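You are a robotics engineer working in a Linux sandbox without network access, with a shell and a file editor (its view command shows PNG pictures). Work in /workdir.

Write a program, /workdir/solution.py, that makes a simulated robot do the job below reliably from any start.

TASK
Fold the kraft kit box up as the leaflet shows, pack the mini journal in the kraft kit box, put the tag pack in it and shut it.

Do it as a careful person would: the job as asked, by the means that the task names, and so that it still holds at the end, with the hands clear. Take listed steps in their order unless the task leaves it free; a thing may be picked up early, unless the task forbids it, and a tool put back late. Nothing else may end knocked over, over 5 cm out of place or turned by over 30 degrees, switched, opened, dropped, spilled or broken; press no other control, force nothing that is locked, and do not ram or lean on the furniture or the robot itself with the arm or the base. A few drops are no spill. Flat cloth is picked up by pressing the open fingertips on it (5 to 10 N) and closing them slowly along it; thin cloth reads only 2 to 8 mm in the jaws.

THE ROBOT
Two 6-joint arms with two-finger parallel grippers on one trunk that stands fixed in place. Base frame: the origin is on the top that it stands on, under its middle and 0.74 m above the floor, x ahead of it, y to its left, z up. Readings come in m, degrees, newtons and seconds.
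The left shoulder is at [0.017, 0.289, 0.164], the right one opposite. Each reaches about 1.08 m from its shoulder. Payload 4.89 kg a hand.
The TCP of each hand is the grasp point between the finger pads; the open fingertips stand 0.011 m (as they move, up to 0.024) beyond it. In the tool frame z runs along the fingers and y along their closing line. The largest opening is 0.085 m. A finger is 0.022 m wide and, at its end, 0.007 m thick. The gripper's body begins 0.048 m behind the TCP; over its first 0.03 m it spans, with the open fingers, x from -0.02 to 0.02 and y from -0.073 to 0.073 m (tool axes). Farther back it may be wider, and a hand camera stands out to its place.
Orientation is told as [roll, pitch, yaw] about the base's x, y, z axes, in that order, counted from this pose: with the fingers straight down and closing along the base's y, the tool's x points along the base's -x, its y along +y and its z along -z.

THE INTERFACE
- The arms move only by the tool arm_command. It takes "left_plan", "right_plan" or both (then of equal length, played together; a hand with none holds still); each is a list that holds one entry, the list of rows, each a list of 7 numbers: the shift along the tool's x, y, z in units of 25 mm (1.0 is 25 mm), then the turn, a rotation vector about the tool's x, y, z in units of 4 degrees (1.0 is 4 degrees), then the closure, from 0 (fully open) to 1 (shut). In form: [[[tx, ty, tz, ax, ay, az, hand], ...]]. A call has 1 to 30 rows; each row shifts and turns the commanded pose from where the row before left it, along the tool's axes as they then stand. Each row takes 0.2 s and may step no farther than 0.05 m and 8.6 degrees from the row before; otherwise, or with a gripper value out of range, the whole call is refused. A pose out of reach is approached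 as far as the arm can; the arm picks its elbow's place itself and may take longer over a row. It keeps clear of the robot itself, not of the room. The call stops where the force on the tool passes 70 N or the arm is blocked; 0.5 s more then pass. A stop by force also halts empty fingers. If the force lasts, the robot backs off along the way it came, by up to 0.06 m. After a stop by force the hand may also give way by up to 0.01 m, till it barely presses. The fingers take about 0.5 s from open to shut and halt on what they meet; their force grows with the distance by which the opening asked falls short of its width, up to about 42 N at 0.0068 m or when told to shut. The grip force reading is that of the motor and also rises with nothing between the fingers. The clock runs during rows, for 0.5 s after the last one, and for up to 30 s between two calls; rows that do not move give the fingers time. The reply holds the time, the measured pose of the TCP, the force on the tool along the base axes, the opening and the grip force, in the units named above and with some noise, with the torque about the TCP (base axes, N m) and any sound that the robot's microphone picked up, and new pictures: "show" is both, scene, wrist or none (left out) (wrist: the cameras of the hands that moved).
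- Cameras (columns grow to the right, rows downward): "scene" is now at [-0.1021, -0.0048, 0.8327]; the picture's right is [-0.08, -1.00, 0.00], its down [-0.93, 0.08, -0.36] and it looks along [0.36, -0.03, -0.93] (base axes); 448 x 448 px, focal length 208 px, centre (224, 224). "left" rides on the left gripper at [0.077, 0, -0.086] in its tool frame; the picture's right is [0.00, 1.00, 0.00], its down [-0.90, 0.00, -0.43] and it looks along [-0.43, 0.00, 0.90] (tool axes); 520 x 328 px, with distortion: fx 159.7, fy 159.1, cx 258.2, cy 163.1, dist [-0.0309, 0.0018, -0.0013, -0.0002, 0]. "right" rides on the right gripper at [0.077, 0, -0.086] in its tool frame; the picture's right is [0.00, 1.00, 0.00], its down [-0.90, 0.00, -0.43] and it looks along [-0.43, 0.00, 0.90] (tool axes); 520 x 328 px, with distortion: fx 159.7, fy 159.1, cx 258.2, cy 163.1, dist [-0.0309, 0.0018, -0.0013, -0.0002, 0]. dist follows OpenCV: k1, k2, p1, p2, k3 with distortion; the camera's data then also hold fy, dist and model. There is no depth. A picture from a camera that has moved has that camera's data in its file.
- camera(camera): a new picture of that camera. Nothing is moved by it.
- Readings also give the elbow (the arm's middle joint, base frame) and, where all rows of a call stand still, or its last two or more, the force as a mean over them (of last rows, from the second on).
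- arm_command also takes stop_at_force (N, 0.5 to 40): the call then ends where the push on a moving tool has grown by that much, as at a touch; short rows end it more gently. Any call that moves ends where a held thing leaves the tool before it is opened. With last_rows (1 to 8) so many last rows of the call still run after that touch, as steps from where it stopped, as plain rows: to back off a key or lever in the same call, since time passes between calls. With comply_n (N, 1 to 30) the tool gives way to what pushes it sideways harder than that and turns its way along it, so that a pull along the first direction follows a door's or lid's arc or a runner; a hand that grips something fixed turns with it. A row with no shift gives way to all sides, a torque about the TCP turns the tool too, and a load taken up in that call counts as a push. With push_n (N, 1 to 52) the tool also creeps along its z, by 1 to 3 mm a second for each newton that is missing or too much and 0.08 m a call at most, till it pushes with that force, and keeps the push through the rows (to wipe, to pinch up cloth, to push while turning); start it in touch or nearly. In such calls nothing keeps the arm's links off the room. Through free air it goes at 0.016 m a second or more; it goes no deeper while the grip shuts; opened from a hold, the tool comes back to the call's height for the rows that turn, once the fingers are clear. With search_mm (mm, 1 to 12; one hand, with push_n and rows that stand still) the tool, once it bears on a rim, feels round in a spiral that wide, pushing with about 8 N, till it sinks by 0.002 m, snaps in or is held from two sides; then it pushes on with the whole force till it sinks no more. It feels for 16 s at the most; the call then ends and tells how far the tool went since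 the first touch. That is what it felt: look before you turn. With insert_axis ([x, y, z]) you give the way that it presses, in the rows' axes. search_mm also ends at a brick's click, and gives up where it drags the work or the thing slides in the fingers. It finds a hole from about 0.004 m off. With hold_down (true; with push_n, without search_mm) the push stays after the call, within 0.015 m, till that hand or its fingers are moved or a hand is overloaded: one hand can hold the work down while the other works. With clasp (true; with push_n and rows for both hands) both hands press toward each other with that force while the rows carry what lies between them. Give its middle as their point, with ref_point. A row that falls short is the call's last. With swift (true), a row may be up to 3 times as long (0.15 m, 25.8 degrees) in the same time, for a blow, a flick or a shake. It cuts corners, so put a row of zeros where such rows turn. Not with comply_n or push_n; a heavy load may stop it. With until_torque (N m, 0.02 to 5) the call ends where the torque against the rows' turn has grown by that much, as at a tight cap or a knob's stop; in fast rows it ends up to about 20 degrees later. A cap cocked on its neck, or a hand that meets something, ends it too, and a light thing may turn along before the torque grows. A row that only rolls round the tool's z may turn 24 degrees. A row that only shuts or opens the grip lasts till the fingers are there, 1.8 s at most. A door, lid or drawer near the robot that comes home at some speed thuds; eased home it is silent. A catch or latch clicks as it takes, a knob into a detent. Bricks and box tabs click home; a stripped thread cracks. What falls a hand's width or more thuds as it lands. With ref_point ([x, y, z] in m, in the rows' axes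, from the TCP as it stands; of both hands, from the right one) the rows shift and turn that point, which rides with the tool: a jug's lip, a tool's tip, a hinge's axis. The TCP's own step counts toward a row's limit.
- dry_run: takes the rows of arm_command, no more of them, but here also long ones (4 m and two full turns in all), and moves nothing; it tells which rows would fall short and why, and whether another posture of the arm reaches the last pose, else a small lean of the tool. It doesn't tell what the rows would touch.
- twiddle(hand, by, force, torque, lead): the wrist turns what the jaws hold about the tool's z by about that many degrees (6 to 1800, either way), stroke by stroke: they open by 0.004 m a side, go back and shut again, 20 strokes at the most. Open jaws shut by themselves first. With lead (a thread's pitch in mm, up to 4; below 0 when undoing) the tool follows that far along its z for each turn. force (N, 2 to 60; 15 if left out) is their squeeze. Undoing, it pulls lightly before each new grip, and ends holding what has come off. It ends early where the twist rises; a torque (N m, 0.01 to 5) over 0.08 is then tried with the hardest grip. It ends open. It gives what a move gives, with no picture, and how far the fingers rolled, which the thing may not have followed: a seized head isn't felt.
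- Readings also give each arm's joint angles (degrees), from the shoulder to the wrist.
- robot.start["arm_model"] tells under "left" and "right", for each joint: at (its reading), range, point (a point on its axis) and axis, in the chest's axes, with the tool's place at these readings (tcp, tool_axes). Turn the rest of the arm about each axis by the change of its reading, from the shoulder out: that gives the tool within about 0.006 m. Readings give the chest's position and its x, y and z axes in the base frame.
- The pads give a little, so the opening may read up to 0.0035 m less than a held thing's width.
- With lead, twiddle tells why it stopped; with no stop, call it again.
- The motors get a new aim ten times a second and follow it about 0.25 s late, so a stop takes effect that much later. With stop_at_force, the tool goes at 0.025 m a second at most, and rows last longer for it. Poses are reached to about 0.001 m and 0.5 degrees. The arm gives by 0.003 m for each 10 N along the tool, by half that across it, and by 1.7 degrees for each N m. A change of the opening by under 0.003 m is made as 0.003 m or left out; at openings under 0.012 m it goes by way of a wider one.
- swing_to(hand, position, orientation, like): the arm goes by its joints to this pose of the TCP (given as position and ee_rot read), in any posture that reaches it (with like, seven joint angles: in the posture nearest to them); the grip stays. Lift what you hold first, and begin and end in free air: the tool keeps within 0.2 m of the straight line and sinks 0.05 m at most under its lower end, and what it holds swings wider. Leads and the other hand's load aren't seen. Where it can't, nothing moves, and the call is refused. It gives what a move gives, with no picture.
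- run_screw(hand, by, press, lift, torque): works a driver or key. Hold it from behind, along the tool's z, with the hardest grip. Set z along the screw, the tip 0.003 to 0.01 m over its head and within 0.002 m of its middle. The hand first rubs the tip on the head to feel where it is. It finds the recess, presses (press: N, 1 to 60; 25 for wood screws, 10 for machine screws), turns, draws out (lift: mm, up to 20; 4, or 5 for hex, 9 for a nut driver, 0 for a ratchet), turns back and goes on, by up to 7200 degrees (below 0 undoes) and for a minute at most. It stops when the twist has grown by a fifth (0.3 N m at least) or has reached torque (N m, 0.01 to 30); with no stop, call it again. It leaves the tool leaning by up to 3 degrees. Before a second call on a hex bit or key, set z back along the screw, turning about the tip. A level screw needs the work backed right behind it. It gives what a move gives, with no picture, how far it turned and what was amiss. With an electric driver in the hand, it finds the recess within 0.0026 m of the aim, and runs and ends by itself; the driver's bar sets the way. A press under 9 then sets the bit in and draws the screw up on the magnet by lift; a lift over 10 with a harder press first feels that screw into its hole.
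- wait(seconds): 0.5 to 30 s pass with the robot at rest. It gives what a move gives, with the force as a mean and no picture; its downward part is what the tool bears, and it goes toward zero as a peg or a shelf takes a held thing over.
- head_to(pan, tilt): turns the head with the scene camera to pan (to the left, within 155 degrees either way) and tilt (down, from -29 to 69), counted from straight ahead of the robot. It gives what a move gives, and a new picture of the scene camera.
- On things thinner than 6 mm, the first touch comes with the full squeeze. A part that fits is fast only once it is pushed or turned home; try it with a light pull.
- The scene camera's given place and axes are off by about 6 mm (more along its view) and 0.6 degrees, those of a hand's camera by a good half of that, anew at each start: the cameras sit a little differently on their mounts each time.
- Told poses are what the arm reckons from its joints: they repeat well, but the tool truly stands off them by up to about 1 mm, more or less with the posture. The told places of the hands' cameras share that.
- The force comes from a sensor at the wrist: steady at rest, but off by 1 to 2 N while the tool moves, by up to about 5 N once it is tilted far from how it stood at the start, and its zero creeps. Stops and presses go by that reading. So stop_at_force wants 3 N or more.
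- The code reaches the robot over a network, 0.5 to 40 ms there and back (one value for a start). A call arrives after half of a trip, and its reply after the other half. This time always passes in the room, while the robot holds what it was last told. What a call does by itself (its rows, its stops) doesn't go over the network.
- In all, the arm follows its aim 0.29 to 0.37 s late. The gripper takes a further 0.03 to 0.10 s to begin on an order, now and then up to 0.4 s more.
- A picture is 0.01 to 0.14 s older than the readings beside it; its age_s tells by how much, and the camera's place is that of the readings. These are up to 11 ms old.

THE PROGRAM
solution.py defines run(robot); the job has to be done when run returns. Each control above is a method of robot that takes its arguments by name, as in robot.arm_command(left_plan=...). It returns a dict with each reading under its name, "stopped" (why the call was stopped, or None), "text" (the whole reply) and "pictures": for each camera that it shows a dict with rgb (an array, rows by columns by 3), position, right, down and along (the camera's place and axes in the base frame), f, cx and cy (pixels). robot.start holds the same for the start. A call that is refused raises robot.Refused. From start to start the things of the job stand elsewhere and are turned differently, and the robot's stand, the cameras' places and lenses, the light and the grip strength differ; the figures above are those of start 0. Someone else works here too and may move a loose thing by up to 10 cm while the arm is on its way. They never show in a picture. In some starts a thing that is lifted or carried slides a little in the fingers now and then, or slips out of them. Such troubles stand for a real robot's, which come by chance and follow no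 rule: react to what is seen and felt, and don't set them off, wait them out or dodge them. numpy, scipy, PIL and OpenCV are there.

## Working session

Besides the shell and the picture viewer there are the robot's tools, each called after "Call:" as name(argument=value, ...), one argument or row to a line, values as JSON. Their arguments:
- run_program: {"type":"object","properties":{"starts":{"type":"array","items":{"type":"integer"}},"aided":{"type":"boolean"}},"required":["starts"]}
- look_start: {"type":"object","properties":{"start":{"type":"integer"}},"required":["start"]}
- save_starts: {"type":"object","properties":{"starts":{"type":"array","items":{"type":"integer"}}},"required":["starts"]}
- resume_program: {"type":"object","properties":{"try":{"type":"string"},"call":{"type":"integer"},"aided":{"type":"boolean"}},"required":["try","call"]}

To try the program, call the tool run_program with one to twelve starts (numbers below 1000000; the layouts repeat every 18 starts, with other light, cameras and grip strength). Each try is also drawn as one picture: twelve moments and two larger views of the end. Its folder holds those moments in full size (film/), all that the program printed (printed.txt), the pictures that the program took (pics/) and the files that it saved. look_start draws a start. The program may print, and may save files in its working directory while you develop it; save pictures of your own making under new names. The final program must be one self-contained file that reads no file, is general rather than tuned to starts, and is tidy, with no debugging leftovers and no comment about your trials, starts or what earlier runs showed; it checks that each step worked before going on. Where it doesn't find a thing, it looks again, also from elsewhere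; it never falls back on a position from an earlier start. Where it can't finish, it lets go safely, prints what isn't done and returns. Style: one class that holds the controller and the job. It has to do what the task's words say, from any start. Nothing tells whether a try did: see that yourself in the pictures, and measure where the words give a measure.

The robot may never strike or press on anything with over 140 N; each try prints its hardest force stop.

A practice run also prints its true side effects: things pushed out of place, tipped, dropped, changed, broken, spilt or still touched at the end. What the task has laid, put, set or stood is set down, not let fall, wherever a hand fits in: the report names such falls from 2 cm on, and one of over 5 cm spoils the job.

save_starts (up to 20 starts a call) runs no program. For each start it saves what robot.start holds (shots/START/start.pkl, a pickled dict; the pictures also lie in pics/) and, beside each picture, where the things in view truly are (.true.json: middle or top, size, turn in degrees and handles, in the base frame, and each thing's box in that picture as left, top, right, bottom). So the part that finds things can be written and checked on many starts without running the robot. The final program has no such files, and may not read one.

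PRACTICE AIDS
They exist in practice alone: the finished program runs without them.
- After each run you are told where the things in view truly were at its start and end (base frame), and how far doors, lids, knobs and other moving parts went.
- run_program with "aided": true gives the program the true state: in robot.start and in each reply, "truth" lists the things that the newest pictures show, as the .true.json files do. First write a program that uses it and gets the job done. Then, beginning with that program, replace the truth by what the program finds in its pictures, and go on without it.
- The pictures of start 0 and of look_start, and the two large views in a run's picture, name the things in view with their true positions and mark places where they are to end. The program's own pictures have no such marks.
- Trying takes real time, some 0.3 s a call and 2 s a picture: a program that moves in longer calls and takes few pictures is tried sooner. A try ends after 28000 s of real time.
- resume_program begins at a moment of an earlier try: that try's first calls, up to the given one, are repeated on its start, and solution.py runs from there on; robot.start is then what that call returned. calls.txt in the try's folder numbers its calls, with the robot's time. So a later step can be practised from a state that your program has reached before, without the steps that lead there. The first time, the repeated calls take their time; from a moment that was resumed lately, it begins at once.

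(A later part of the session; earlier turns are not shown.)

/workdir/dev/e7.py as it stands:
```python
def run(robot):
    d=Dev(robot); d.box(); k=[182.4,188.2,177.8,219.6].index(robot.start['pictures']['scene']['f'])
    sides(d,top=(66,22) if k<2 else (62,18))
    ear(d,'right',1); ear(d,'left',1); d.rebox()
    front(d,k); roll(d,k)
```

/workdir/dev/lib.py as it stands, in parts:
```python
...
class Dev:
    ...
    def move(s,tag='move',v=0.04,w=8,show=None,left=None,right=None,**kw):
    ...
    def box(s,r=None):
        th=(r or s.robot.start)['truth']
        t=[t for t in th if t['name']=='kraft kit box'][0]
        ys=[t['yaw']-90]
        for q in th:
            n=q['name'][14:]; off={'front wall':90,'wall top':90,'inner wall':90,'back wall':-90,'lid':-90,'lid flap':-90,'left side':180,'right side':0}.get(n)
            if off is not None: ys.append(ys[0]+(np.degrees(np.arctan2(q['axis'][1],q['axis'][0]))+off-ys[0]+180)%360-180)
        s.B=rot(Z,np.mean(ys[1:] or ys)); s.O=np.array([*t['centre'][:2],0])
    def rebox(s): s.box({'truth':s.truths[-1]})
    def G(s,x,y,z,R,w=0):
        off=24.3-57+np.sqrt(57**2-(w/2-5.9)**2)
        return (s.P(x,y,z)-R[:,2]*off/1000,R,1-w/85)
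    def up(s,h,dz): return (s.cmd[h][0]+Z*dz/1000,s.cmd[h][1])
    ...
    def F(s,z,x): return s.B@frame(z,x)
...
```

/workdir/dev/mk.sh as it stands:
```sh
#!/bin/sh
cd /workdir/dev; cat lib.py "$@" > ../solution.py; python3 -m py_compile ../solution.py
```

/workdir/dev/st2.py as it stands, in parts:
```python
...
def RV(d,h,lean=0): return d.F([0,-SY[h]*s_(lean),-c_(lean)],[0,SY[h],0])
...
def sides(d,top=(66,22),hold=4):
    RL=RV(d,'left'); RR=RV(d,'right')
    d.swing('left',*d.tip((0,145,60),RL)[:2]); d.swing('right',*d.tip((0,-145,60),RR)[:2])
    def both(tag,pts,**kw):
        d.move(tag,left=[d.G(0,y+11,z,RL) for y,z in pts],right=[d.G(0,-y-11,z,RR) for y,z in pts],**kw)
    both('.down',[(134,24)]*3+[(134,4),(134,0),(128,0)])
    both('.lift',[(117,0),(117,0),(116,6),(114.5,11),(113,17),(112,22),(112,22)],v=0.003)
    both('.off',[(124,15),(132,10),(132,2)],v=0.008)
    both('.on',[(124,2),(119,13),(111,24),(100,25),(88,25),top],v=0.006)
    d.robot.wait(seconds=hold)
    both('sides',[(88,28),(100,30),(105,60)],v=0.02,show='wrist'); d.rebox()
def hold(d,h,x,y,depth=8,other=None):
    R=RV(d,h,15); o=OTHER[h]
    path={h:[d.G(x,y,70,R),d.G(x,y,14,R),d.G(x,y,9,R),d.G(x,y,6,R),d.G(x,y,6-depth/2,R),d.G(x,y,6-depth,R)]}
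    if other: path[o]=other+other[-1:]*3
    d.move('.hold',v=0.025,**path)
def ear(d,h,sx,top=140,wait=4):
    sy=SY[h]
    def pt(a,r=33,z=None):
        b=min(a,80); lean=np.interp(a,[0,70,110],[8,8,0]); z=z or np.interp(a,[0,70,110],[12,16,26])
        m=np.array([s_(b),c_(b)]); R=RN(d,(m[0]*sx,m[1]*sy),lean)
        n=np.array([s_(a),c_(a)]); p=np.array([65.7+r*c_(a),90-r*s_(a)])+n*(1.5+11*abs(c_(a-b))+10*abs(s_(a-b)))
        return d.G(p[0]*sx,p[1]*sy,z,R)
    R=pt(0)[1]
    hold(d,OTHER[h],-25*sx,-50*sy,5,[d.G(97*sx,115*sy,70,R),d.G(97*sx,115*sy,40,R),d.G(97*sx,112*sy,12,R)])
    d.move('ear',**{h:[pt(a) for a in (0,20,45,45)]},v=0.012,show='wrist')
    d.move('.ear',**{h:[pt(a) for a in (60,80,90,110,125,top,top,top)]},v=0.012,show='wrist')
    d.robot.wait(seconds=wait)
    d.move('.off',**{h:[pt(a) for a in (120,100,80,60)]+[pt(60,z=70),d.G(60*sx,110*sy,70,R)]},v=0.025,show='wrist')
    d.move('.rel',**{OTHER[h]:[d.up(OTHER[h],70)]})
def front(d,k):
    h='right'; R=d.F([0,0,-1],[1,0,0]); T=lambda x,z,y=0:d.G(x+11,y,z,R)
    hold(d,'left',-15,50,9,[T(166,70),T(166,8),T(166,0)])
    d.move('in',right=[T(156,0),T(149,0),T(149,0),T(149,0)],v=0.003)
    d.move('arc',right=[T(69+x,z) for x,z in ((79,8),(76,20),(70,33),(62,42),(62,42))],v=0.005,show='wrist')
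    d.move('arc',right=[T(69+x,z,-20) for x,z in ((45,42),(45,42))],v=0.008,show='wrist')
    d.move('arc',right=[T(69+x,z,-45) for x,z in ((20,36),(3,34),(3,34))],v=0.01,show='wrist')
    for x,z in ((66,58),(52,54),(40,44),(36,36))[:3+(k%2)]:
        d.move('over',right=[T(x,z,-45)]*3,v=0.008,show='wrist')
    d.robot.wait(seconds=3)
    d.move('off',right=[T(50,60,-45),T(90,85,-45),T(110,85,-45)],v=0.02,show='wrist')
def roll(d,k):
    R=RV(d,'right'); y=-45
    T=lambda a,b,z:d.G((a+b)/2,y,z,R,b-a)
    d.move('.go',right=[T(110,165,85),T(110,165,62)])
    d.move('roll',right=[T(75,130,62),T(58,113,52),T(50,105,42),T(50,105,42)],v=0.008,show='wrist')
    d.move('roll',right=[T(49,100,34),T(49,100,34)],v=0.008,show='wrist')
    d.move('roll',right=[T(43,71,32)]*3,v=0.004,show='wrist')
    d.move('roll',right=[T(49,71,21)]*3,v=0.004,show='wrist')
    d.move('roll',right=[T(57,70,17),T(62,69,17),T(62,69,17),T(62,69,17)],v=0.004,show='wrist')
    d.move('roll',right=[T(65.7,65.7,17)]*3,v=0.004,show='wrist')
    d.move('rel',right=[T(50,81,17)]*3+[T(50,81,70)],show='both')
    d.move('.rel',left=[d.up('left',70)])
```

Call:
run_program(
  starts=[7,25,61],
  aided=true,
)

```text
start 7: the program ran to its end; ended at 98 s after 19 calls; force stops 3, the hardest at 74 N; side effects: none; picture: runs/014_start7/film.png
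truly, at the start (base frame, m): kraft kit box middle [0.22, 0.011, 0.002], turned 118.0 degrees; mini journal middle [0.211, -0.243, 0.009], turned 47.0 degrees; kraft kit box inside top [0.218, 0.01, 0.003], turned 118.0 degrees; tag pack middle [0.138, 0.236, 0.008], turned 101.0 degrees; kraft kit box inner wall middle [0.338, 0.073, 0.002], turned to 0.0 degrees (shut 90.0, open 0.0); kraft kit box left front ear middle [0.349, -0.041, 0.002], turned to 0.0 degrees (shut 90.0, open 0.0); kraft kit box wall top middle [0.319, 0.063, 0.002], turned to -0.0 degrees (shut 90.0, open 0.0); kraft kit box right front ear middle [0.25, 0.147, 0.002], turned to 0.0 degrees (shut 90.0, open 0.0); kraft kit box left side middle [0.269, -0.083, 0.002], turned to 0.0 degrees (shut 90.0, open 0.0); kraft kit box front wall middle [0.298, 0.052, 0.002], turned to -0.0 degrees (shut 90.0, open 0.0)
truly, at the end (base frame, m): kraft kit box middle [0.219, 0.011, 0.002], turned 118.0 degrees; mini journal middle [0.211, -0.243, 0.009], turned 47.0 degrees; kraft kit box inside top [0.217, 0.01, 0.003], turned 118.0 degrees; tag pack middle [0.138, 0.236, 0.008], turned 101.0 degrees; kraft kit box right side middle [0.178, 0.089, 0.021], turned to 85.9 degrees (shut 90.0, open 0.0); kraft kit box left side middle [0.259, -0.067, 0.021], turned to 85.2 degrees (shut 90.0, open 0.0); kraft kit box left back ear middle [0.183, -0.111, 0.021], turned to -8.8 degrees (shut 90.0, open 0.0); kraft kit box right back ear middle [0.098, 0.051, 0.021], turned to -9.9 degrees (shut 90.0, open 0.0); kraft kit box right front ear middle [0.255, 0.134, 0.021], turned to -9.6 degrees (shut 90.0, open 0.0); kraft kit box left front ear middle [0.34, -0.029, 0.021], turned to -8.5 degrees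 (shut 90.0, open 0.0); kraft kit box front wall middle [0.297, 0.052, 0.002], turned to 0.2 degrees (shut 90.0, open 0.0); kraft kit box back wall middle [0.14, -0.03, 0.002], turned to 0.0 degrees (shut 90.0, open 0.0); kraft kit box wall top middle [0.318, 0.062, 0.002], turned to -0.0 degrees (shut 90.0, open 0.0); kraft kit box left lid wing middle [0.108, -0.156, 0.002], turned to 0.0 degrees (shut 90.0, open 0.0); kraft kit box right lid wing middle [0.019, 0.015, 0.002], turned to 0.1 degrees (shut 90.0, open 0.0); kraft kit box inner wall middle [0.337, 0.073, 0.002], turned to -0.0 degrees (shut 90.0, open 0.0)
truly, parts that move: kraft kit box inner wall turns from 90 (shut) to 0 (open) degrees: 0 at the start, 0 to 0 on the way, -0 at the end; kraft kit box left front ear turns from 90 (shut) to 0 (open) degrees: 0 at the start, -20.4 to 0 on the way, -8.5 at the end; kraft kit box wall top turns from 90 (shut) to 0 (open) degrees: -0 at the start, -0 to -0 on the way, -0 at the end; kraft kit box right front ear turns from 90 (shut) to 0 (open) degrees: 0 at the start, -23.7 to 0 on the way, -9.6 at the end; kraft kit box left side turns from 90 (shut) to 0 (open) degrees: 0 at the start, 0 to 145.1 on the way, 85.2 at the end; kraft kit box front wall turns from 90 (shut) to 0 (open) degrees: -0 at the start, -0 to 0.2 on the way, 0.2 at the end; kraft kit box right side turns from 90 (shut) to 0 (open) degrees: 0 at the start, 0 to 146.3 on the way, 85.9 at the end; kraft kit box right back ear turns from 90 (shut) to 0 (open) degrees: 0 at the start, -24.2 to 0 on the way, -9.9 at the end

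start 25: the program ran to its end; ended at 100 s after 19 calls; force stops 0; side effects: none; picture: runs/014_start25/film.png
truly, at the start (base frame, m): kraft kit box middle [0.22, 0.011, 0.002], turned 118.0 degrees; mini journal middle [0.211, -0.243, 0.009], turned 47.0 degrees; kraft kit box inside top [0.218, 0.01, 0.003], turned 118.0 degrees; tag pack middle [0.138, 0.236, 0.008], turned 101.0 degrees; kraft kit box left front ear middle [0.349, -0.041, 0.002], turned to 0.0 degrees (shut 90.0, open 0.0); kraft kit box left side middle [0.269, -0.083, 0.002], turned to 0.0 degrees (shut 90.0, open 0.0); kraft kit box inner wall middle [0.338, 0.073, 0.002], turned to 0.0 degrees (shut 90.0, open 0.0); kraft kit box wall top middle [0.319, 0.063, 0.002], turned to -0.0 degrees (shut 90.0, open 0.0); kraft kit box front wall middle [0.298, 0.052, 0.002], turned to -0.0 degrees (shut 90.0, open 0.0); kraft kit box left back ear middle [0.191, -0.124, 0.002], turned to 0.0 degrees (shut 90.0, open 0.0)
truly, at the end (base frame, m): kraft kit box middle [0.239, -0.033, 0.002], turned 115.0 degrees; mini journal middle [0.211, -0.243, 0.009], turned 47.0 degrees; kraft kit box inside top [0.238, -0.034, 0.003], turned 115.0 degrees; tag pack middle [0.138, 0.236, 0.008], turned 101.0 degrees; kraft kit box left side middle [0.276, -0.114, 0.021], turned to 82.9 degrees (shut 90.0, open 0.0); kraft kit box right side middle [0.202, 0.049, 0.021], turned to 81.6 degrees (shut 90.0, open 0.0); kraft kit box left front ear middle [0.36, -0.082, 0.02], turned to -13.1 degrees (shut 90.0, open 0.0); kraft kit box left back ear middle [0.199, -0.155, 0.02], turned to -13.3 degrees (shut 90.0, open 0.0); kraft kit box right back ear middle [0.121, 0.016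, 0.02], turned to -12.0 degrees (shut 90.0, open 0.0); kraft kit box right front ear middle [0.282, 0.09, 0.02], turned to -12.0 degrees (shut 90.0, open 0.0); kraft kit box front wall middle [0.32, 0.004, 0.002], turned to 0.2 degrees (shut 90.0, open 0.0); kraft kit box back wall middle [0.159, -0.07, 0.002], turned to -0.0 degrees (shut 90.0, open 0.0); kraft kit box wall top middle [0.341, 0.014, 0.002], turned to -0.0 degrees (shut 90.0, open 0.0); kraft kit box inner wall middle [0.362, 0.023, 0.002], turned to -0.0 degrees (shut 90.0, open 0.0); kraft kit box right lid wing middle [0.04, -0.018, 0.002], turned to 0.0 degrees (shut 90.0, open 0.0); kraft kit box left lid wing middle [0.12, -0.193, 0.002], turned to 0.1 degrees (shut 90.0, open 0.0)
truly, parts that move: kraft kit box left front ear turns from 90 (shut) to 0 (open) degrees: 0 at the start, -30.3 to 0 on the way, -13.1 at the end; kraft kit box left side turns from 90 (shut) to 0 (open) degrees: 0 at the start, 0 to 151.2 on the way, 82.9 at the end; kraft kit box inner wall turns from 90 (shut) to 0 (open) degrees: 0 at the start, 0 to 0 on the way, -0 at the end; kraft kit box wall top turns from 90 (shut) to 0 (open) degrees: -0 at the start, -0 to -0 on the way, -0 at the end; kraft kit box front wall turns from 90 (shut) to 0 (open) degrees: -0 at the start, -0 to 0.2 on the way, 0.2 at the end; kraft kit box left back ear turns from 90 (shut) to 0 (open) degrees: 0 at the start, -30.5 to 0 on the way, -13.3 at the end; kraft kit box right side turns from 90 (shut) to 0 (open) degrees: 0 at the start, 0 to 150.6 on the way, 81.6 at the end; kraft kit box right back ear turns from 90 (shut) to 0 (open) degrees: 0 at the start, -29.1 to 0.1 on the way, -12 at the end

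start 61: the program ran to its end; ended at 40 s after 21 calls; force stops 0; side effects: kit box is still touched; picture: runs/014_start61/film.png
truly, at the start (base frame, m): kraft kit box middle [0.22, 0.011, 0.002], turned 118.0 degrees; mini journal middle [0.211, -0.243, 0.009], turned 47.0 degrees; kraft kit box inside top [0.218, 0.01, 0.003], turned 118.0 degrees; tag pack middle [0.138, 0.236, 0.008], turned 101.0 degrees; kraft kit box left front ear middle [0.349, -0.041, 0.002], turned to 0.0 degrees (shut 90.0, open 0.0); kraft kit box left side middle [0.269, -0.083, 0.002], turned to 0.0 degrees (shut 90.0, open 0.0); kraft kit box inner wall middle [0.338, 0.073, 0.002], turned to 0.0 degrees (shut 90.0, open 0.0); kraft kit box wall top middle [0.319, 0.063, 0.002], turned to -0.0 degrees (shut 90.0, open 0.0); kraft kit box front wall middle [0.298, 0.052, 0.002], turned to -0.0 degrees (shut 90.0, open 0.0); kraft kit box right front ear middle [0.25, 0.147, 0.002], turned to 0.0 degrees (shut 90.0, open 0.0); kraft kit box left back ear middle [0.191, -0.124, 0.002], turned to 0.0 degrees (shut 90.0, open 0.0)
truly, at the end (base frame, m): kraft kit box middle [0.219, 0.01, 0.002], turned 117.0 degrees; mini journal middle [0.211, -0.243, 0.009], turned 47.0 degrees; kraft kit box inside top [0.218, 0.009, 0.003], turned 117.0 degrees; tag pack middle [0.138, 0.236, 0.008], turned 101.0 degrees; kraft kit box right side middle [0.171, 0.104, 0.002], turned to 0.2 degrees (shut 90.0, open 0.0); kraft kit box inner wall middle [0.322, 0.063, 0.047], turned to 1.4 degrees (shut 90.0, open 0.0); kraft kit box wall top middle [0.308, 0.056, 0.031], turned to 1.4 degrees (shut 90.0, open 0.0); kraft kit box right back ear middle [0.093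, 0.064, 0.002], turned to 0.2 degrees (shut 90.0, open 0.0); kraft kit box back wall middle [0.14, -0.031, 0.002], turned to 0.2 degrees (shut 90.0, open 0.0); kraft kit box front wall middle [0.293, 0.048, 0.015], turned to 43.5 degrees (shut 90.0, open 0.0); kraft kit box right front ear middle [0.251, 0.145, 0.002], turned to 0.0 degrees (shut 90.0, open 0.0); kraft kit box left front ear middle [0.348, -0.043, 0.002], turned to 0.0 degrees (shut 90.0, open 0.0); kraft kit box left side middle [0.268, -0.084, 0.002], turned to 0.0 degrees (shut 90.0, open 0.0); kraft kit box right lid wing middle [0.02, 0.016, 0.002], turned to -0.0 degrees (shut 90.0, open 0.0); kraft kit box lid middle [0.066, -0.069, 0.002], turned to -0.1 degrees (shut 90.0, open 0.0); kraft kit box left back ear middle [0.19, -0.124, 0.002], turned to 0.1 degrees (shut 90.0, open 0.0)
truly, parts that move: kraft kit box left front ear turns from 90 (shut) to 0 (open) degrees: 0 at the start, 0 to 0 on the way, 0 at the end; kraft kit box left side turns from 90 (shut) to 0 (open) degrees: 0 at the start, 0 to 0 on the way, 0 at the end; kraft kit box inner wall turns from 90 (shut) to 0 (open) degrees: 0 at the start, -0.2 to 10.7 on the way, 1.4 at the end; kraft kit box wall top turns from 90 (shut) to 0 (open) degrees: -0 at the start, -0.5 to 12.3 on the way, 1.4 at the end; kraft kit box front wall turns from 90 (shut) to 0 (open) degrees: -0 at the start, -0 to 81.7 on the way, 43.5 at the end; kraft kit box right front ear turns from 90 (shut) to 0 (open) degrees: 0 at the start, 0 to 0 on the way, 0 at the end; kraft kit box left back ear turns from 90 (shut) to 0 (open) degrees: 0 at the start, 0 to 0.1 on the way, 0.1 at the end; kraft kit box right side turns from 90 (shut) to 0 (open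) degrees: 0 at the start, 0 to 0.2 on the way, 0.2 at the end
```

```bash
cd /workdir; cat runs/014_start{7,25,61}/log.txt | cut -c1-200
```

```text
sides 18s | L p[-0.2 115.9 59.9] F[0.1 -0.2 -0.2] | R p[0.2 -116.5 60.3] F[0.2 0.1 -0.3]
    S+=71 S-=71 @[-1 -0 2] 117 t0
.on 22s | L p[-0.5 72.4 20.7] e[-0.6 12.6 13.7] a2.1 F[-0.2 5.9 6.3] | R p[0.9 -70.8 21.7] e[0.8 -11.1 14.7] a1.7 F[-2.7 -5.4 7.9] STOP in row 15 (left hand): F passed its limit at 
    S+=145 S-=145 E+=-20 E-=-19 e+=-20 e-=-19 @[0 0 2] 117 t0
off 25s | L p[-0.0 115.5 57.6] e[0.1 -0.4 -2.4] F[0.3 -0.0 -0.6] | R p[0.2 -114.7 57.3] e[0.1 1.2 -2.7] F[-0.4 0.1 -0.6]
    S+=80 S-=80 E+=-6 E-=-6 e+=-6 e-=-6 @[0 0 2] 117 t0
.on 29s | L p[-0.7 71.0 21.1] e[-0.7 11.3 14.1] a1.8 F[-0.1 3.7 10.2] | R p[1.2 -70.4 22.0] e[1.2 -10.6 15.0] a1.9 F[-1.4 -5.1 5.9] STOP in row 15 (left hand): F passed its limit at 
    S+=145 S-=145 E+=-20 E-=-19 e+=-20 e-=-20 @[0 0 2] 117 t0
off 36s | L p[-0.3 116.8 57.0] e[-0.2 0.7 -3.0] F[-0.2 0.3 -0.3] | R p[0.1 -114.9 57.4] e[0.1 1.0 -2.6] F[-0.2 0.1 -0.2]
    S+=86 S-=85 E+=-10 E-=-8 e+=-10 e-=-8 @[0 0 2] 117 t0
.on 40s | L p[-0.2 73.2 20.4] e[-0.3 13.3 13.4] a2.2 F[-0.2 3.3 7.0] | R p[1.1 -70.4 21.7] e[1.1 -10.7 14.7] a1.7 F[-1.5 -3.7 6.0] STOP in row 15 (left hand): F passed its limit at 
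    S+=146 S-=145 E+=-22 E-=-20 e+=-22 e-=-20 @[0 1 2] 118 t0
off 67s | L p[-0.1 116.2 57.3] e[-0.1 0.2 -2.7] F[0.5 -0.4 -0.3] | R p[-0.0 -115.7 57.8] e[-0.1 0.3 -2.2] F[0.0 0.1 -0.2]
    S+=86 S-=85 E+=-10 E-=-8 e+=-10 e-=-9 @[0 1 2] 118 t0
off 98s | L p[-0.1 116.2 57.3] e[-0.1 0.1 -2.7] F[0.6 -0.3 -0.2] | R p[-0.2 -115.5 57.6] e[-0.2 0.5 -2.4] F[0.0 -0.2 -0.2]
    S+=86 S-=85 E+=-10 E-=-8 e+=-10 e-=-9 @[0 1 2] 118 t0
sides 19s | L p[-0.3 115.8 60.3] F[-0.7 -0.1 -0.3] | R p[-0.2 -116.0 59.9] F[-0.3 -0.3 -0.6]
    S+=69 S-=73 @[-1 -2 2] 118 t0
    S+=146 S-=147 E+=-18 E-=-19 e+=-18 e-=-19 @[-1 -0 1] 118 t0
off 26s | L p[-0.5 116.4 60.2] F[-0.8 0.5 -0.4] | R p[0.2 -115.7 60.0] F[-0.3 0.3 -0.5]
    S+=82 S-=83 E+=-12 E-=-13 e+=-12 e-=-13 @[-0 -27 2] 117 t0
    S+=86 S-=83 E+=-12 E-=-13 e+=-12 e-=-13 @[-1 -42 2] 115 t0
off 37s | L p[-0.6 115.9 59.9] F[-0.2 0.5 -0.4] | R p[0.7 -115.5 59.8] F[0.2 0.1 -0.2]
    S+=82 S-=83 E+=-12 E-=-13 e+=-12 e-=-13 @[-2 -43 2] 115 t0
    S+=82 S-=83 E+=-12 E-=-13 e+=-12 e-=-13 @[-2 -46 2] 115 t0
off 68s | L p[-0.5 116.0 60.0] F[-0.3 0.7 0.1] | R p[0.6 -115.6 59.5] F[-0.1 -0.0 -0.8]
    S+=82 S-=83 E+=-12 E-=-13 e+=-12 e-=-13 @[-2 -46 2] 115 t0
off 100s | L p[-0.4 115.8 59.9] F[-0.1 0.6 0.1] | R p[0.5 -115.5 59.3] F[-0.1 -0.1 -0.9]
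    S+=82 S-=83 E+=-12 E-=-13 e+=-12 e-=-13 @[-2 -46 2] 115 t0
in 12s | R p[162.2 0.2 0.0] e[2.1 0.3 0.7] F[7.3 0.8 2.0]
arc 13s | R p[153.8 -0.4 34.3] e[1.2 -0.4 0.5] F[6.2 -0.6 0.0]
    F=14 T=11 I=10 @[-0 -1 2] 118 t0
arc 18s | R p[153.8 -0.5 34.5] e[1.1 -0.5 0.7] F[6.0 -0.8 0.2]
    F=14 T=11 I=10 @[-0 -1 2] 117 t0
     @[-0 -1 2] 117 t0
in 23s | R p[161.8 0.2 -0.2] e[1.7 0.1 0.5] F[6.5 0.6 2.1]
arc 24s | R p[149.0 -0.1 42.1] e[1.9 -0.1 0.1] F[6.9 0.7 1.0]
    F=20 T=12 I=11 @[-1 -0 2] 117 t0
arc 28s | R p[148.5 -0.3 42.7] e[1.4 -0.3 0.7] F[6.6 0.0 1.3]
    F=21 T=12 I=11 @[-1 -0 2] 117 t0
    F=5 @[-1 -0 2] 117 t0
in 32s | R p[161.3 -0.2 -0.1] e[1.3 -0.2 0.6] F[6.6 0.2 2.5]
arc 35s | R p[86.7 0.8 45.2] e[3.6 0.8 11.2] F[6.0 -1.8 27.0]
    F=81 T=6 I=3 @[-1 -0 1] 117 t0
arc 39s | R p[86.3 0.8 45.3] e[3.2 0.7 11.3] F[5.4 -1.8 27.3]
    F=82 T=6 I=3 @[-1 -0 1] 117 t0
    F=44 @[-1 -0 2] 117 t0
```

```bash
cd /workdir/dev; python3 - <<'EOF'
s=open('st2.py').read()
a=s.index('def front(');b=s.index('def roll(')
s=s[:a]+'''def front(d,k):
    h='right'; R=d.F([0,0,-1],[1,0,0]); T=lambda x,z,y=0:d.G(x+11,y,z,R)
    hold(d,'left',-15,50,11,[T(166,70),T(166,8),T(166,8)])
    arc=[T(69+x,z) for x,z in ((79.7,7),(78.3,16.6),(72.5,33.8),(67,42))]
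    for i in (0,1):
        d.move('.in',right=[T(166,8),T(166,-.7),T(158,-.7)],v=0.02)
        d.move('in',right=[T(149,-.7)]*3,v=0.003)
        d.move('arc',right=arc,v=0.01,show='wrist')
        if i==0: d.robot.wait(seconds=2); d.move('.off',right=[T(170,42)],v=0.02,show='wrist')
    d.move('arc',right=[T(69+x,z,y) for x,z,y in ((60,48,0),(45,53,-10),(25,57,-30),(5,60,-45))],v=0.01,show='wrist')
    for x,z in ((60,58),(48,52),(38,44),(36,36))[:3+(k%2)]:
        d.move('over',right=[T(x,z,-45)]*2,v=0.008,show='wrist')
    d.robot.wait(seconds=3)
    d.move('off',right=[T(50,60,-45),T(90,75,-45),T(125,75,-45),T(125,90,-45)],v=0.02,show='wrist')
'''+s[b:]
s=s.replace("d.move('ear',**{h:[pt(a) for a in (0,20,45,45)]},v=0.012,show='wrist')","d.move('.ear',**{h:[pt(a) for a in (0,20,45)]},v=0.012)").replace("top,top,top)]},v=0.012,show='wrist')","top,top,top)]},v=0.012)")
open('st2.py','w').write(s)
EOF
sed -i 's/sides(d,top=.*/sides(d)/' e7.py; ./mk.sh st2.py e7.py
```

```text
(no output)
```

Call:
run_program(
  starts=[7,61],
  aided=true,
)

```text
start 7: the program ran to its end; ended at 104 s after 44 calls; force stops 0; side effects: none; picture: runs/015_start7/film.png
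truly, at the start (base frame, m): kraft kit box middle [0.22, 0.011, 0.002], turned 118.0 degrees; mini journal middle [0.211, -0.243, 0.009], turned 47.0 degrees; kraft kit box inside top [0.218, 0.01, 0.003], turned 118.0 degrees; tag pack middle [0.138, 0.236, 0.008], turned 101.0 degrees; kraft kit box inner wall middle [0.338, 0.073, 0.002], turned to 0.0 degrees (shut 90.0, open 0.0); kraft kit box left front ear middle [0.349, -0.041, 0.002], turned to 0.0 degrees (shut 90.0, open 0.0); kraft kit box wall top middle [0.319, 0.063, 0.002], turned to -0.0 degrees (shut 90.0, open 0.0); kraft kit box right front ear middle [0.25, 0.147, 0.002], turned to 0.0 degrees (shut 90.0, open 0.0); kraft kit box left side middle [0.269, -0.083, 0.002], turned to 0.0 degrees (shut 90.0, open 0.0); kraft kit box front wall middle [0.298, 0.052, 0.002], turned to -0.0 degrees (shut 90.0, open 0.0)
truly, at the end (base frame, m): kraft kit box middle [0.22, 0.01, 0.002], turned 117.0 degrees; mini journal middle [0.211, -0.243, 0.009], turned 47.0 degrees; kraft kit box inside top [0.218, 0.009, 0.003], turned 117.0 degrees; tag pack middle [0.138, 0.236, 0.008], turned 101.0 degrees; kraft kit box left front ear middle [0.315, -0.02, 0.027], turned to 77.0 degrees (shut 90.0, open 0.0); kraft kit box right side middle [0.178, 0.092, 0.02], turned to 73.3 degrees (shut 90.0, open 0.0); kraft kit box front wall middle [0.299, 0.05, 0.002], turned to 0.5 degrees (shut 90.0, open 0.0); kraft kit box right back ear middle [0.099, 0.052, 0.02], turned to -0.9 degrees (shut 90.0, open 0.0); kraft kit box right front ear middle [0.251, 0.104, 0.027], turned to 78.2 degrees (shut 90.0, open 0.0); kraft kit box left side middle [0.262, -0.072, 0.02], turned to 73.5 degrees (shut 90.0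, open 0.0); kraft kit box wall top middle [0.319, 0.06, 0.002], turned to -0.2 degrees (shut 90.0, open 0.0); kraft kit box inner wall middle [0.339, 0.071, 0.002], turned to 0.1 degrees (shut 90.0, open 0.0); kraft kit box back wall middle [0.141, -0.031, 0.002], turned to 0.1 degrees (shut 90.0, open 0.0); kraft kit box left back ear middle [0.183, -0.112, 0.02], turned to -0.6 degrees (shut 90.0, open 0.0); kraft kit box right lid wing middle [0.02, 0.016, 0.002], turned to 0.0 degrees (shut 90.0, open 0.0); kraft kit box lid middle [0.066, -0.069, 0.002], turned to -0.1 degrees (shut 90.0, open 0.0)
truly, parts that move: kraft kit box inner wall turns from 90 (shut) to 0 (open) degrees: 0 at the start, -0.4 to 0.1 on the way, 0.1 at the end; kraft kit box left front ear turns from 90 (shut) to 0 (open) degrees: 0 at the start, -0.6 to 134.1 on the way, 77 at the end; kraft kit box wall top turns from 90 (shut) to 0 (open) degrees: -0 at the start, -0.6 to -0 on the way, -0.2 at the end; kraft kit box right front ear turns from 90 (shut) to 0 (open) degrees: 0 at the start, -0.9 to 135.9 on the way, 78.2 at the end; kraft kit box left side turns from 90 (shut) to 0 (open) degrees: 0 at the start, 0 to 134.8 on the way, 73.5 at the end; kraft kit box front wall turns from 90 (shut) to 0 (open) degrees: -0 at the start, -0 to 0.7 on the way, 0.5 at the end; kraft kit box right side turns from 90 (shut) to 0 (open) degrees: 0 at the start, 0 to 135 on the way, 73.3 at the end; kraft kit box right back ear turns from 90 (shut) to 0 (open) degrees: 0 at the start, -1 to 0 on the way, -0.9 at the end

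start 61: the program ran to its end; ended at 115 s after 45 calls; force stops 0; side effects: kit box inner is still touched; picture: runs/015_start61/film.png
truly, at the start (base frame, m): kraft kit box middle [0.22, 0.011, 0.002], turned 118.0 degrees; mini journal middle [0.211, -0.243, 0.009], turned 47.0 degrees; kraft kit box inside top [0.218, 0.01, 0.003], turned 118.0 degrees; tag pack middle [0.138, 0.236, 0.008], turned 101.0 degrees; kraft kit box left front ear middle [0.349, -0.041, 0.002], turned to 0.0 degrees (shut 90.0, open 0.0); kraft kit box left side middle [0.269, -0.083, 0.002], turned to 0.0 degrees (shut 90.0, open 0.0); kraft kit box inner wall middle [0.338, 0.073, 0.002], turned to 0.0 degrees (shut 90.0, open 0.0); kraft kit box wall top middle [0.319, 0.063, 0.002], turned to -0.0 degrees (shut 90.0, open 0.0); kraft kit box front wall middle [0.298, 0.052, 0.002], turned to -0.0 degrees (shut 90.0, open 0.0); kraft kit box right front ear middle [0.25, 0.147, 0.002], turned to 0.0 degrees (shut 90.0, open 0.0); kraft kit box left back ear middle [0.191, -0.124, 0.002], turned to 0.0 degrees (shut 90.0, open 0.0)
truly, at the end (base frame, m): kraft kit box middle [0.216, 0.007, 0.002], turned 114.0 degrees; mini journal middle [0.211, -0.243, 0.009], turned 47.0 degrees; kraft kit box inside top [0.214, 0.006, 0.003], turned 114.0 degrees; tag pack middle [0.138, 0.236, 0.008], turned 101.0 degrees; kraft kit box inner wall middle [0.268, 0.03, 0.06], turned to 2.8 degrees (shut 90.0, open 0.0); kraft kit box wall top middle [0.282, 0.036, 0.043], turned to 45.1 degrees (shut 90.0, open 0.0); kraft kit box left front ear middle [0.303, -0.031, 0.028], turned to 93.1 degrees (shut 90.0, open 0.0); kraft kit box right side middle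 [0.178, 0.092, 0.02], turned to 70.3 degrees (shut 90.0, open 0.0); kraft kit box front wall middle [0.281, 0.036, 0.021], turned to 82.5 degrees (shut 90.0, open 0.0); kraft kit box right front ear middle [0.246, 0.097, 0.028], turned to 93.3 degrees (shut 90.0, open 0.0); kraft kit box right back ear middle [0.097, 0.055, 0.02], turned to -1.0 degrees (shut 90.0, open 0.0); kraft kit box left side middle [0.254, -0.078, 0.02], turned to 70.7 degrees (shut 90.0, open 0.0); kraft kit box back wall middle [0.135, -0.03, 0.002], turned to -0.0 degrees (shut 90.0, open 0.0); kraft kit box left back ear middle [0.174, -0.115, 0.02], turned to -1.3 degrees (shut 90.0, open 0.0); kraft kit box right lid wing middle [0.017, 0.022, 0.002], turned to 0.0 degrees (shut 90.0, open 0.0); kraft kit box lid middle [0.059, -0.064, 0.002], turned to 0.0 degrees (shut 90.0, open 0.0)
truly, parts that move: kraft kit box left front ear turns from 90 (shut) to 0 (open) degrees: 0 at the start, -1.8 to 159.1 on the way, 93.1 at the end; kraft kit box left side turns from 90 (shut) to 0 (open) degrees: 0 at the start, 0 to 135.8 on the way, 70.7 at the end; kraft kit box inner wall turns from 90 (shut) to 0 (open) degrees: 0 at the start, -13.6 to 13.5 on the way, 2.8 at the end; kraft kit box wall top turns from 90 (shut) to 0 (open) degrees: -0 at the start, -8.8 to 69.6 on the way, 45.1 at the end; kraft kit box front wall turns from 90 (shut) to 0 (open) degrees: -0 at the start, -0.1 to 122.7 on the way, 82.5 at the end; kraft kit box right front ear turns from 90 (shut) to 0 (open) degrees: 0 at the start, -1.1 to 159.9 on the way, 93.3 at the end; kraft kit box left back ear turns from 90 (shut) to 0 (open) degrees: 0 at the start, -1.9 to 0 on the way, -1.3 at the end; kraft kit box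 right side turns from 90 (shut) to 0 (open) degrees: 0 at the start, 0 to 135.2 on the way, 70.3 at the end
```

```bash
cd /workdir; tail -n +5 runs/015_start7/log.txt | cut -c1-200; echo;  tail -n +13 runs/015_start61/log.txt | cut -c1-200
```

```text
in 66s | R p[162.2 -0.4 -0.1] e[2.1 -0.5 0.6] F[6.3 0.3 0.1]
arc 67s | R p[146.4 -0.1 41.6] F[-0.0 0.1 -0.2]
    S+=73 S-=74 E+=78 E-=77 @[-1 -0 1] 117 t0
    S+=73 S-=74 E+=78 E-=77 @[-0 -1 1] 117 t0
in 74s | R p[162.0 -0.7 0.2] e[1.9 -0.7 0.9] F[7.2 0.6 0.2]
arc 76s | R p[146.5 -0.0 41.7] F[-0.1 -0.0 0.2]
    S+=73 S-=74 E+=78 E-=77 @[-1 -0 1] 117 t0
arc 78s | R p[84.6 -45.2 59.7] F[-0.3 0.4 0.2]
    S+=73 S-=74 E+=78 E-=77 @[-0 -1 1] 117 t0
over 79s | R p[70.9 -44.6 58.0] F[-0.0 -0.1 0.1]
    S+=73 S-=74 E+=78 E-=77 @[-0 -1 1] 117 t0
over 80s | R p[59.1 -45.2 51.6] F[-0.0 -0.1 0.1]
    S+=73 S-=74 E+=78 E-=77 @[-0 -1 1] 117 t0
over 82s | R p[48.8 -44.9 44.6] F[0.0 0.0 0.2]
    S+=73 S-=74 E+=78 E-=77 @[-0 -1 1] 117 t0
off 87s | R p[135.8 -45.2 90.0] F[-0.4 -0.3 -0.3]
    S+=73 S-=74 E+=78 E-=77 @[-1 -2 1] 117 t0
roll 93s | R p[76.6 -45.3 42.8] F[0.1 -0.0 0.6] w55.6
    S+=73 S-=74 E+=78 E-=77 @[-1 -2 1] 117 t0
roll 94s | R p[73.6 -45.1 34.9] F[-0.2 -0.2 0.6] w51.6
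    S+=73 S-=74 E+=78 E-=77 @[-1 -2 1] 117 t0
roll 96s | R p[56.4 -45.2 32.9] F[-0.0 -0.0 0.1] w28.1
    S+=73 S-=74 E+=78 E-=85 @[-1 -2 1] 117 t0
roll 98s | R p[59.4 -45.0 21.4] F[-0.2 -0.0 0.6] w23.6
    S+=73 S-=74 E+=78 E-=84 @[-1 -2 1] 117 t0
roll 100s | R p[65.1 -45.2 17.3] F[-0.4 0.2 -0.1] w7.2
    S+=73 S-=74 E+=78 E-=87 @[-1 -2 1] 117 t0
roll 101s | R p[64.7 -45.1 17.4] F[-2.3 0.3 -0.1] w3.2
    S+=73 S-=74 E+=78 E-=90 @[-1 -2 1] 117 t0
rel 103s | R p[64.6 -44.9 71.1] e[-0.9 0.0 1.1] F[-0.6 -0.3 -0.1] w30.7
    S+=73 S-=74 E+=78 E-=77 @[-1 -2 1] 117 t0

    S+=73 S-=73 E+=87 E-=87 F=82 T=6 I=4 @[-1 -2 1] 117 t0
over 80s | R p[72.0 -45.4 58.7] F[3.7 0.1 1.5]
    S+=72 S-=73 E+=107 E-=107 F=95 T=6 I=4 @[-1 -2 1] 117 t0
over 82s | R p[62.3 -45.6 56.6] e[3.1 -0.5 4.6] F[8.8 -0.8 10.0]
    S+=70 S-=69 E+=146 E-=141 F=104 T=9 I=4 @[-1 -2 1] 117 t0
over 83s | R p[57.1 -45.7 55.3] e[7.5 -0.7 11.3] a1.3 F[19.1 -2.3 23.1]
    S+=65 S-=65 E+=154 E-=154 F=109 T=9 I=-4 @[-2 -1 1] 116 t0
over 84s | R p[53.3 -45.3 43.1] e[5.9 -0.3 7.1] a1.1 F[14.9 -1.6 9.4]
    S+=54 S-=54 E+=160 E-=159 F=118 I=-12 @[-4 -1 2] 115 t0
off 90s | R p[135.9 -44.9 90.2] F[0.4 1.0 -0.2]
    S+=62 S-=62 E+=93 E-=93 F=68 @[-5 -1 1] 115 t0
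roll 96s | R p[78.4 -45.1 45.0] e[0.9 -0.1 2.8] F[3.7 -0.5 7.1] w56.0
    S+=62 S-=62 E+=136 E-=136 F=106 T=5 I=2 @[-4 -1 1] 115 t0
roll 97s | R p[74.9 -45.0 43.6] e[0.8 -0.1 9.1] a1.1 F[1.2 -0.5 22.1] w53.6
    S+=62 S-=62 E+=135 E-=136 F=105 T=7 I=5 @[-4 -1 1] 115 t0
roll 100s | R p[56.0 -44.8 35.9] e[-0.9 0.1 3.6] F[-1.0 -0.1 8.2] w31.6
    S+=64 S-=64 E+=109 E-=109 F=93 T=40 I=10 @[-4 -1 1] 115 t0
roll 102s | R p[62.7 -45.3 31.9] e[2.3 -0.4 10.4] a0.9 F[1.1 -1.9 23.4] w29.9
    S+=64 S-=65 E+=97 E-=96 F=78 T=58 I=13 @[-4 -1 1] 115 t0
roll 104s | R p[69.9 -45.6 29.1] e[3.8 -0.6 11.5] a1.4 F[7.0 -4.1 26.6] w29.6
    S+=64 S-=65 E+=93 E-=93 F=66 T=69 I=14 @[-4 -1 1] 115 t0
roll 105s | R p[69.9 -45.6 29.0] e[3.6 -0.6 11.6] a1.5 F[7.3 -4.0 26.3] w29.6
    S+=64 S-=65 E+=93 E-=93 F=66 T=70 I=14 @[-4 -1 1] 115 t0
rel 113s | R p[64.3 -45.5 70.8] e[-1.2 -0.5 0.7] F[0.3 0.2 -0.1] w31.6
    S+=70 S-=71 E+=93 E-=93 F=80 T=44 I=3 @[-4 -1 1] 115 t0
```

```bash
cd /workdir/dev; python3 - <<'EOF'
s=open('st2.py').read()
a=s.index('def front(')
s=s[:a]+'''def straighten(d):
    RL=RV(d,'left'); RR=RV(d,'right')
    def both(tag,pts,**kw):
        d.move(tag,left=[d.G(0,y+11,z,RL) for y,z in pts],right=[d.G(0,-y-11,z,RR) for y,z in pts],**kw)
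    both('.go',[(110,70),(110,28)])
    both('push',[(95,28),(86,28),(86,28)],v=0.006,show='wrist')
    d.robot.wait(seconds=2)
    both('.off',[(105,28),(105,70)],v=0.015,show='wrist')
def front(d,k):
    h='right'; R=d.F([0,0,-1],[1,0,0]); T=lambda x,z,y=0:d.G(x+11,y,z,R)
    hold(d,'left',-35,45,11,[T(166,70),T(166,8),T(166,8)])
    arc=[T(69+x,z) for x,z in ((79.7,7),(78.3,16.6),(72.5,33.8),(67,42))]
    for i in (0,1):
        d.move('.in',right=[T(166,8),T(166,2),T(166,-2.5),T(158,-2.5)],v=0.02)
        d.move('in',right=[T(148.5,-2.5)]*3,v=0.003)
        d.move('arc',right=[T(149,0)]+arc,v=0.01,show='wrist')
        if i==0: d.robot.wait(seconds=2); d.move('.off',right=[T(170,42)],v=0.02,show='wrist')
    d.move('arc',right=[T(69+x,z) for x,z in ((60,48),(45,53),(25,57),(5,60))],v=0.01,show='wrist')
    d.robot.wait(seconds=1)
    d.move('.off',right=[T(110,60),T(145,50)],v=0.02,show='wrist')
def grab_side(d):
    R=d.F([0,0,-1],[-1,0,0]); G=lambda z,w,y=86.5:d.G(-40,y,z,R,w)
    d.move('.up',left=[d.up('left',70)])
    d.move('.grab',left=[G(70,36,88),G(70,36,88),G(30,36,88),G(8,36,88),G(8,20),G(8,8),G(8,0),G(8,0),G(8,0),G(4,0),G(1,0),G(-2,0)],v=0.02,show='wrist')
def roll(d,k):
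    R=RV(d,'right'); y=-20
    T=lambda a,b,z:d.G((a+b)/2,y,z,R,b-a)
    if k%2: grab_side(d)
    d.move('.go',right=[T(155,185,50)])
    d.move('roll',right=[T(a,a+30,z) for a,z in ((128,54),(103,68),(80,74),(70,73),(61,70),(61,70))],v=0.008,show='wrist')
    for pts in (((48,59),),((42,47),(42,42)),((43,30),),((43.5,20),)):
        d.move('roll',right=[T(a,a+30,z) for a,z in pts+pts[-1:]],v=0.005,show='wrist')
    d.move('roll',right=[T(53,72,19)]*3,v=0.004,show='wrist')
    d.move('roll',right=[T(60,71,18)]*3,v=0.004,show='wrist')
    d.move('roll',right=[T(65.7,65.7,18)]*3,v=0.004,show='wrist')
    d.move('rel',right=[T(50,81,18)]*3+[T(50,81,70)],show='both')
    if k%2: d.move('.rel',left=[(*d.up('left',7),.7)]*3)
    d.move('.rel',left=[d.up('left',70)])
'''
s=s.replace("both('.on',[(124,2),(119,13),(111,24),(100,25),(88,25),top],v=0.006)","both('.on',[(124,2),(119,13),(111,24),(100,25),(88,25),(66,22),top],v=0.006)")
s=s.replace("d.G(97*sx,115*sy,70,R),d.G(97*sx,115*sy,40,R),d.G(97*sx,112*sy,12,R)","d.G(97*sx,119*sy,70,R),d.G(97*sx,119*sy,40,R),d.G(97*sx,116*sy,12,R)")
open('st2.py','w').write(s)
EOF
cat > e7.py <<'EOF'
def run(robot):
    d=Dev(robot); d.box(); k=[182.4,188.2,177.8,219.6].index(robot.start['pictures']['scene']['f'])
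    sides(d,top=(62,17),hold=6)
    ear(d,'right',1,147); ear(d,'left',1,147); d.rebox(); straighten(d); d.rebox()
    front(d,k); roll(d,k)
EOF
./mk.sh st2.py e7.py
```

```text
(no output)
```

Call:
run_program(
  starts=[7,61],
  aided=true,
)

```text
start 7: the program ran to its end; ended at 126 s after 47 calls; force stops 0; side effects: kit box inner is still touched; picture: runs/016_start7/film.png
truly, at the start (base frame, m): kraft kit box middle [0.22, 0.011, 0.002], turned 118.0 degrees; mini journal middle [0.211, -0.243, 0.009], turned 47.0 degrees; kraft kit box inside top [0.218, 0.01, 0.003], turned 118.0 degrees; tag pack middle [0.138, 0.236, 0.008], turned 101.0 degrees; kraft kit box inner wall middle [0.338, 0.073, 0.002], turned to 0.0 degrees (shut 90.0, open 0.0); kraft kit box left front ear middle [0.349, -0.041, 0.002], turned to 0.0 degrees (shut 90.0, open 0.0); kraft kit box wall top middle [0.319, 0.063, 0.002], turned to -0.0 degrees (shut 90.0, open 0.0); kraft kit box right front ear middle [0.25, 0.147, 0.002], turned to 0.0 degrees (shut 90.0, open 0.0); kraft kit box left side middle [0.269, -0.083, 0.002], turned to 0.0 degrees (shut 90.0, open 0.0); kraft kit box front wall middle [0.298, 0.052, 0.002], turned to -0.0 degrees (shut 90.0, open 0.0)
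truly, at the end (base frame, m): kraft kit box middle [0.202, 0.0, 0.002], turned 117.0 degrees; mini journal middle [0.211, -0.243, 0.009], turned 47.0 degrees; kraft kit box inside top [0.201, -0.001, 0.003], turned 117.0 degrees; tag pack middle [0.138, 0.236, 0.008], turned 101.0 degrees; kraft kit box inner wall middle [0.289, 0.043, 0.059], turned to 25.4 degrees (shut 90.0, open 0.0); kraft kit box wall top middle [0.285, 0.042, 0.037], turned to 1.6 degrees (shut 90.0, open 0.0); kraft kit box front wall middle [0.274, 0.036, 0.018], turned to 56.2 degrees (shut 90.0, open 0.0); kraft kit box left front ear middle [0.293, -0.028, 0.024], turned to 83.3 degrees (shut 90.0, open 0.0); kraft kit box right side middle [0.162, 0.08, 0.021], turned to 81.3 degrees (shut 90.0, open 0.0); kraft kit box right front ear middle [0.234, 0.089, 0.024], turned to 83.2 degrees (shut 90.0, open 0.0); kraft kit box right back ear middle [0.083, 0.042, 0.02], turned to -4.6 degrees (shut 90.0, open 0.0); kraft kit box back wall middle [0.123, -0.04, 0.002], turned to 0.0 degrees (shut 90.0, open 0.0); kraft kit box left side middle [0.242, -0.08, 0.021], turned to 81.6 degrees (shut 90.0, open 0.0); kraft kit box left back ear middle [0.165, -0.121, 0.02], turned to -6.0 degrees (shut 90.0, open 0.0); kraft kit box lid middle [0.048, -0.077, 0.002], turned to -0.0 degrees (shut 90.0, open 0.0); kraft kit box right lid wing middle [0.003, 0.008, 0.002], turned to -0.0 degrees (shut 90.0, open 0.0)
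truly, parts that move: kraft kit box inner wall turns from 90 (shut) to 0 (open) degrees: 0 at the start, -0.4 to 47.5 on the way, 25.4 at the end; kraft kit box left front ear turns from 90 (shut) to 0 (open) degrees: 0 at the start, -19.7 to 144 on the way, 83.3 at the end; kraft kit box wall top turns from 90 (shut) to 0 (open) degrees: -0 at the start, -0.8 to 14.4 on the way, 1.6 at the end; kraft kit box right front ear turns from 90 (shut) to 0 (open) degrees: 0 at the start, -17.9 to 144 on the way, 83.2 at the end; kraft kit box left side turns from 90 (shut) to 0 (open) degrees: 0 at the start, 0 to 145 on the way, 81.6 at the end; kraft kit box front wall turns from 90 (shut) to 0 (open) degrees: -0 at the start, -0 to 91.4 on the way, 56.2 at the end; kraft kit box right side turns from 90 (shut) to 0 (open) degrees: 0 at the start, 0 to 144.3 on the way, 81.3 at the end; kraft kit box right back ear turns from 90 (shut) to 0 (open) degrees: 0 at the start, -18.3 to 0 on the way, -4.6 at the end

start 61: the program ran to its end; ended at 129 s after 50 calls; force stops 0; side effects: kit box inner is still touched; picture: runs/016_start61/film.png
truly, at the start (base frame, m): kraft kit box middle [0.22, 0.011, 0.002], turned 118.0 degrees; mini journal middle [0.211, -0.243, 0.009], turned 47.0 degrees; kraft kit box inside top [0.218, 0.01, 0.003], turned 118.0 degrees; tag pack middle [0.138, 0.236, 0.008], turned 101.0 degrees; kraft kit box left front ear middle [0.349, -0.041, 0.002], turned to 0.0 degrees (shut 90.0, open 0.0); kraft kit box left side middle [0.269, -0.083, 0.002], turned to 0.0 degrees (shut 90.0, open 0.0); kraft kit box inner wall middle [0.338, 0.073, 0.002], turned to 0.0 degrees (shut 90.0, open 0.0); kraft kit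 box wall top middle [0.319, 0.063, 0.002], turned to -0.0 degrees (shut 90.0, open 0.0); kraft kit box front wall middle [0.298, 0.052, 0.002], turned to -0.0 degrees (shut 90.0, open 0.0); kraft kit box right front ear middle [0.25, 0.147, 0.002], turned to 0.0 degrees (shut 90.0, open 0.0); kraft kit box left back ear middle [0.191, -0.124, 0.002], turned to 0.0 degrees (shut 90.0, open 0.0)
truly, at the end (base frame, m): kraft kit box middle [0.219, 0.008, 0.002], turned 117.0 degrees; mini journal middle [0.211, -0.243, 0.009], turned 47.0 degrees; kraft kit box inside top [0.218, 0.007, 0.003], turned 117.0 degrees; tag pack middle [0.138, 0.236, 0.008], turned 101.0 degrees; kraft kit box inner wall middle [0.287, 0.043, 0.066], turned to 6.0 degrees (shut 90.0, open 0.0); kraft kit box wall top middle [0.288, 0.043, 0.043], turned to 6.6 degrees (shut 90.0, open 0.0); kraft kit box front wall middle [0.284, 0.041, 0.021], turned to 79.0 degrees (shut 90.0, open 0.0); kraft kit box left front ear middle [0.309, -0.02, 0.024], turned to 87.3 degrees (shut 90.0, open 0.0); kraft kit box right front ear middle [0.249, 0.095, 0.023], turned to 87.9 degrees (shut 90.0, open 0.0); kraft kit box right side middle [0.179, 0.086, 0.021], turned to 85.1 degrees (shut 90.0, open 0.0); kraft kit box right back ear middle [0.1, 0.048, 0.021], turned to -5.1 degrees (shut 90.0, open 0.0); kraft kit box left side middle [0.26, -0.071, 0.021], turned to 82.4 degrees (shut 90.0, open 0.0); kraft kit box back wall middle [0.14, -0.033, 0.002], turned to 0.0 degrees (shut 90.0, open 0.0); kraft kit box right lid wing middle [0.02, 0.014, 0.002], turned to 0.0 degrees (shut 90.0, open 0.0); kraft kit box left back ear middle [0.183, -0.114, 0.02], turned to -5.7 degrees (shut 90.0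, open 0.0); kraft kit box lid middle [0.066, -0.071, 0.002], turned to -0.0 degrees (shut 90.0, open 0.0)
truly, parts that move: kraft kit box left front ear turns from 90 (shut) to 0 (open) degrees: 0 at the start, -19.4 to 144.2 on the way, 87.3 at the end; kraft kit box left side turns from 90 (shut) to 0 (open) degrees: 0 at the start, 0 to 144.9 on the way, 82.4 at the end; kraft kit box inner wall turns from 90 (shut) to 0 (open) degrees: 0 at the start, -0.3 to 11 on the way, 6 at the end; kraft kit box wall top turns from 90 (shut) to 0 (open) degrees: -0 at the start, -0.7 to 12.6 on the way, 6.6 at the end; kraft kit box front wall turns from 90 (shut) to 0 (open) degrees: -0 at the start, -0.1 to 90.9 on the way, 79 at the end; kraft kit box right front ear turns from 90 (shut) to 0 (open) degrees: 0 at the start, -18.3 to 144.9 on the way, 87.9 at the end; kraft kit box left back ear turns from 90 (shut) to 0 (open) degrees: 0 at the start, -19.8 to 0 on the way, -5.7 at the end; kraft kit box right side turns from 90 (shut) to 0 (open) degrees: 0 at the start, 0 to 144.4 on the way, 85.1 at the end
```

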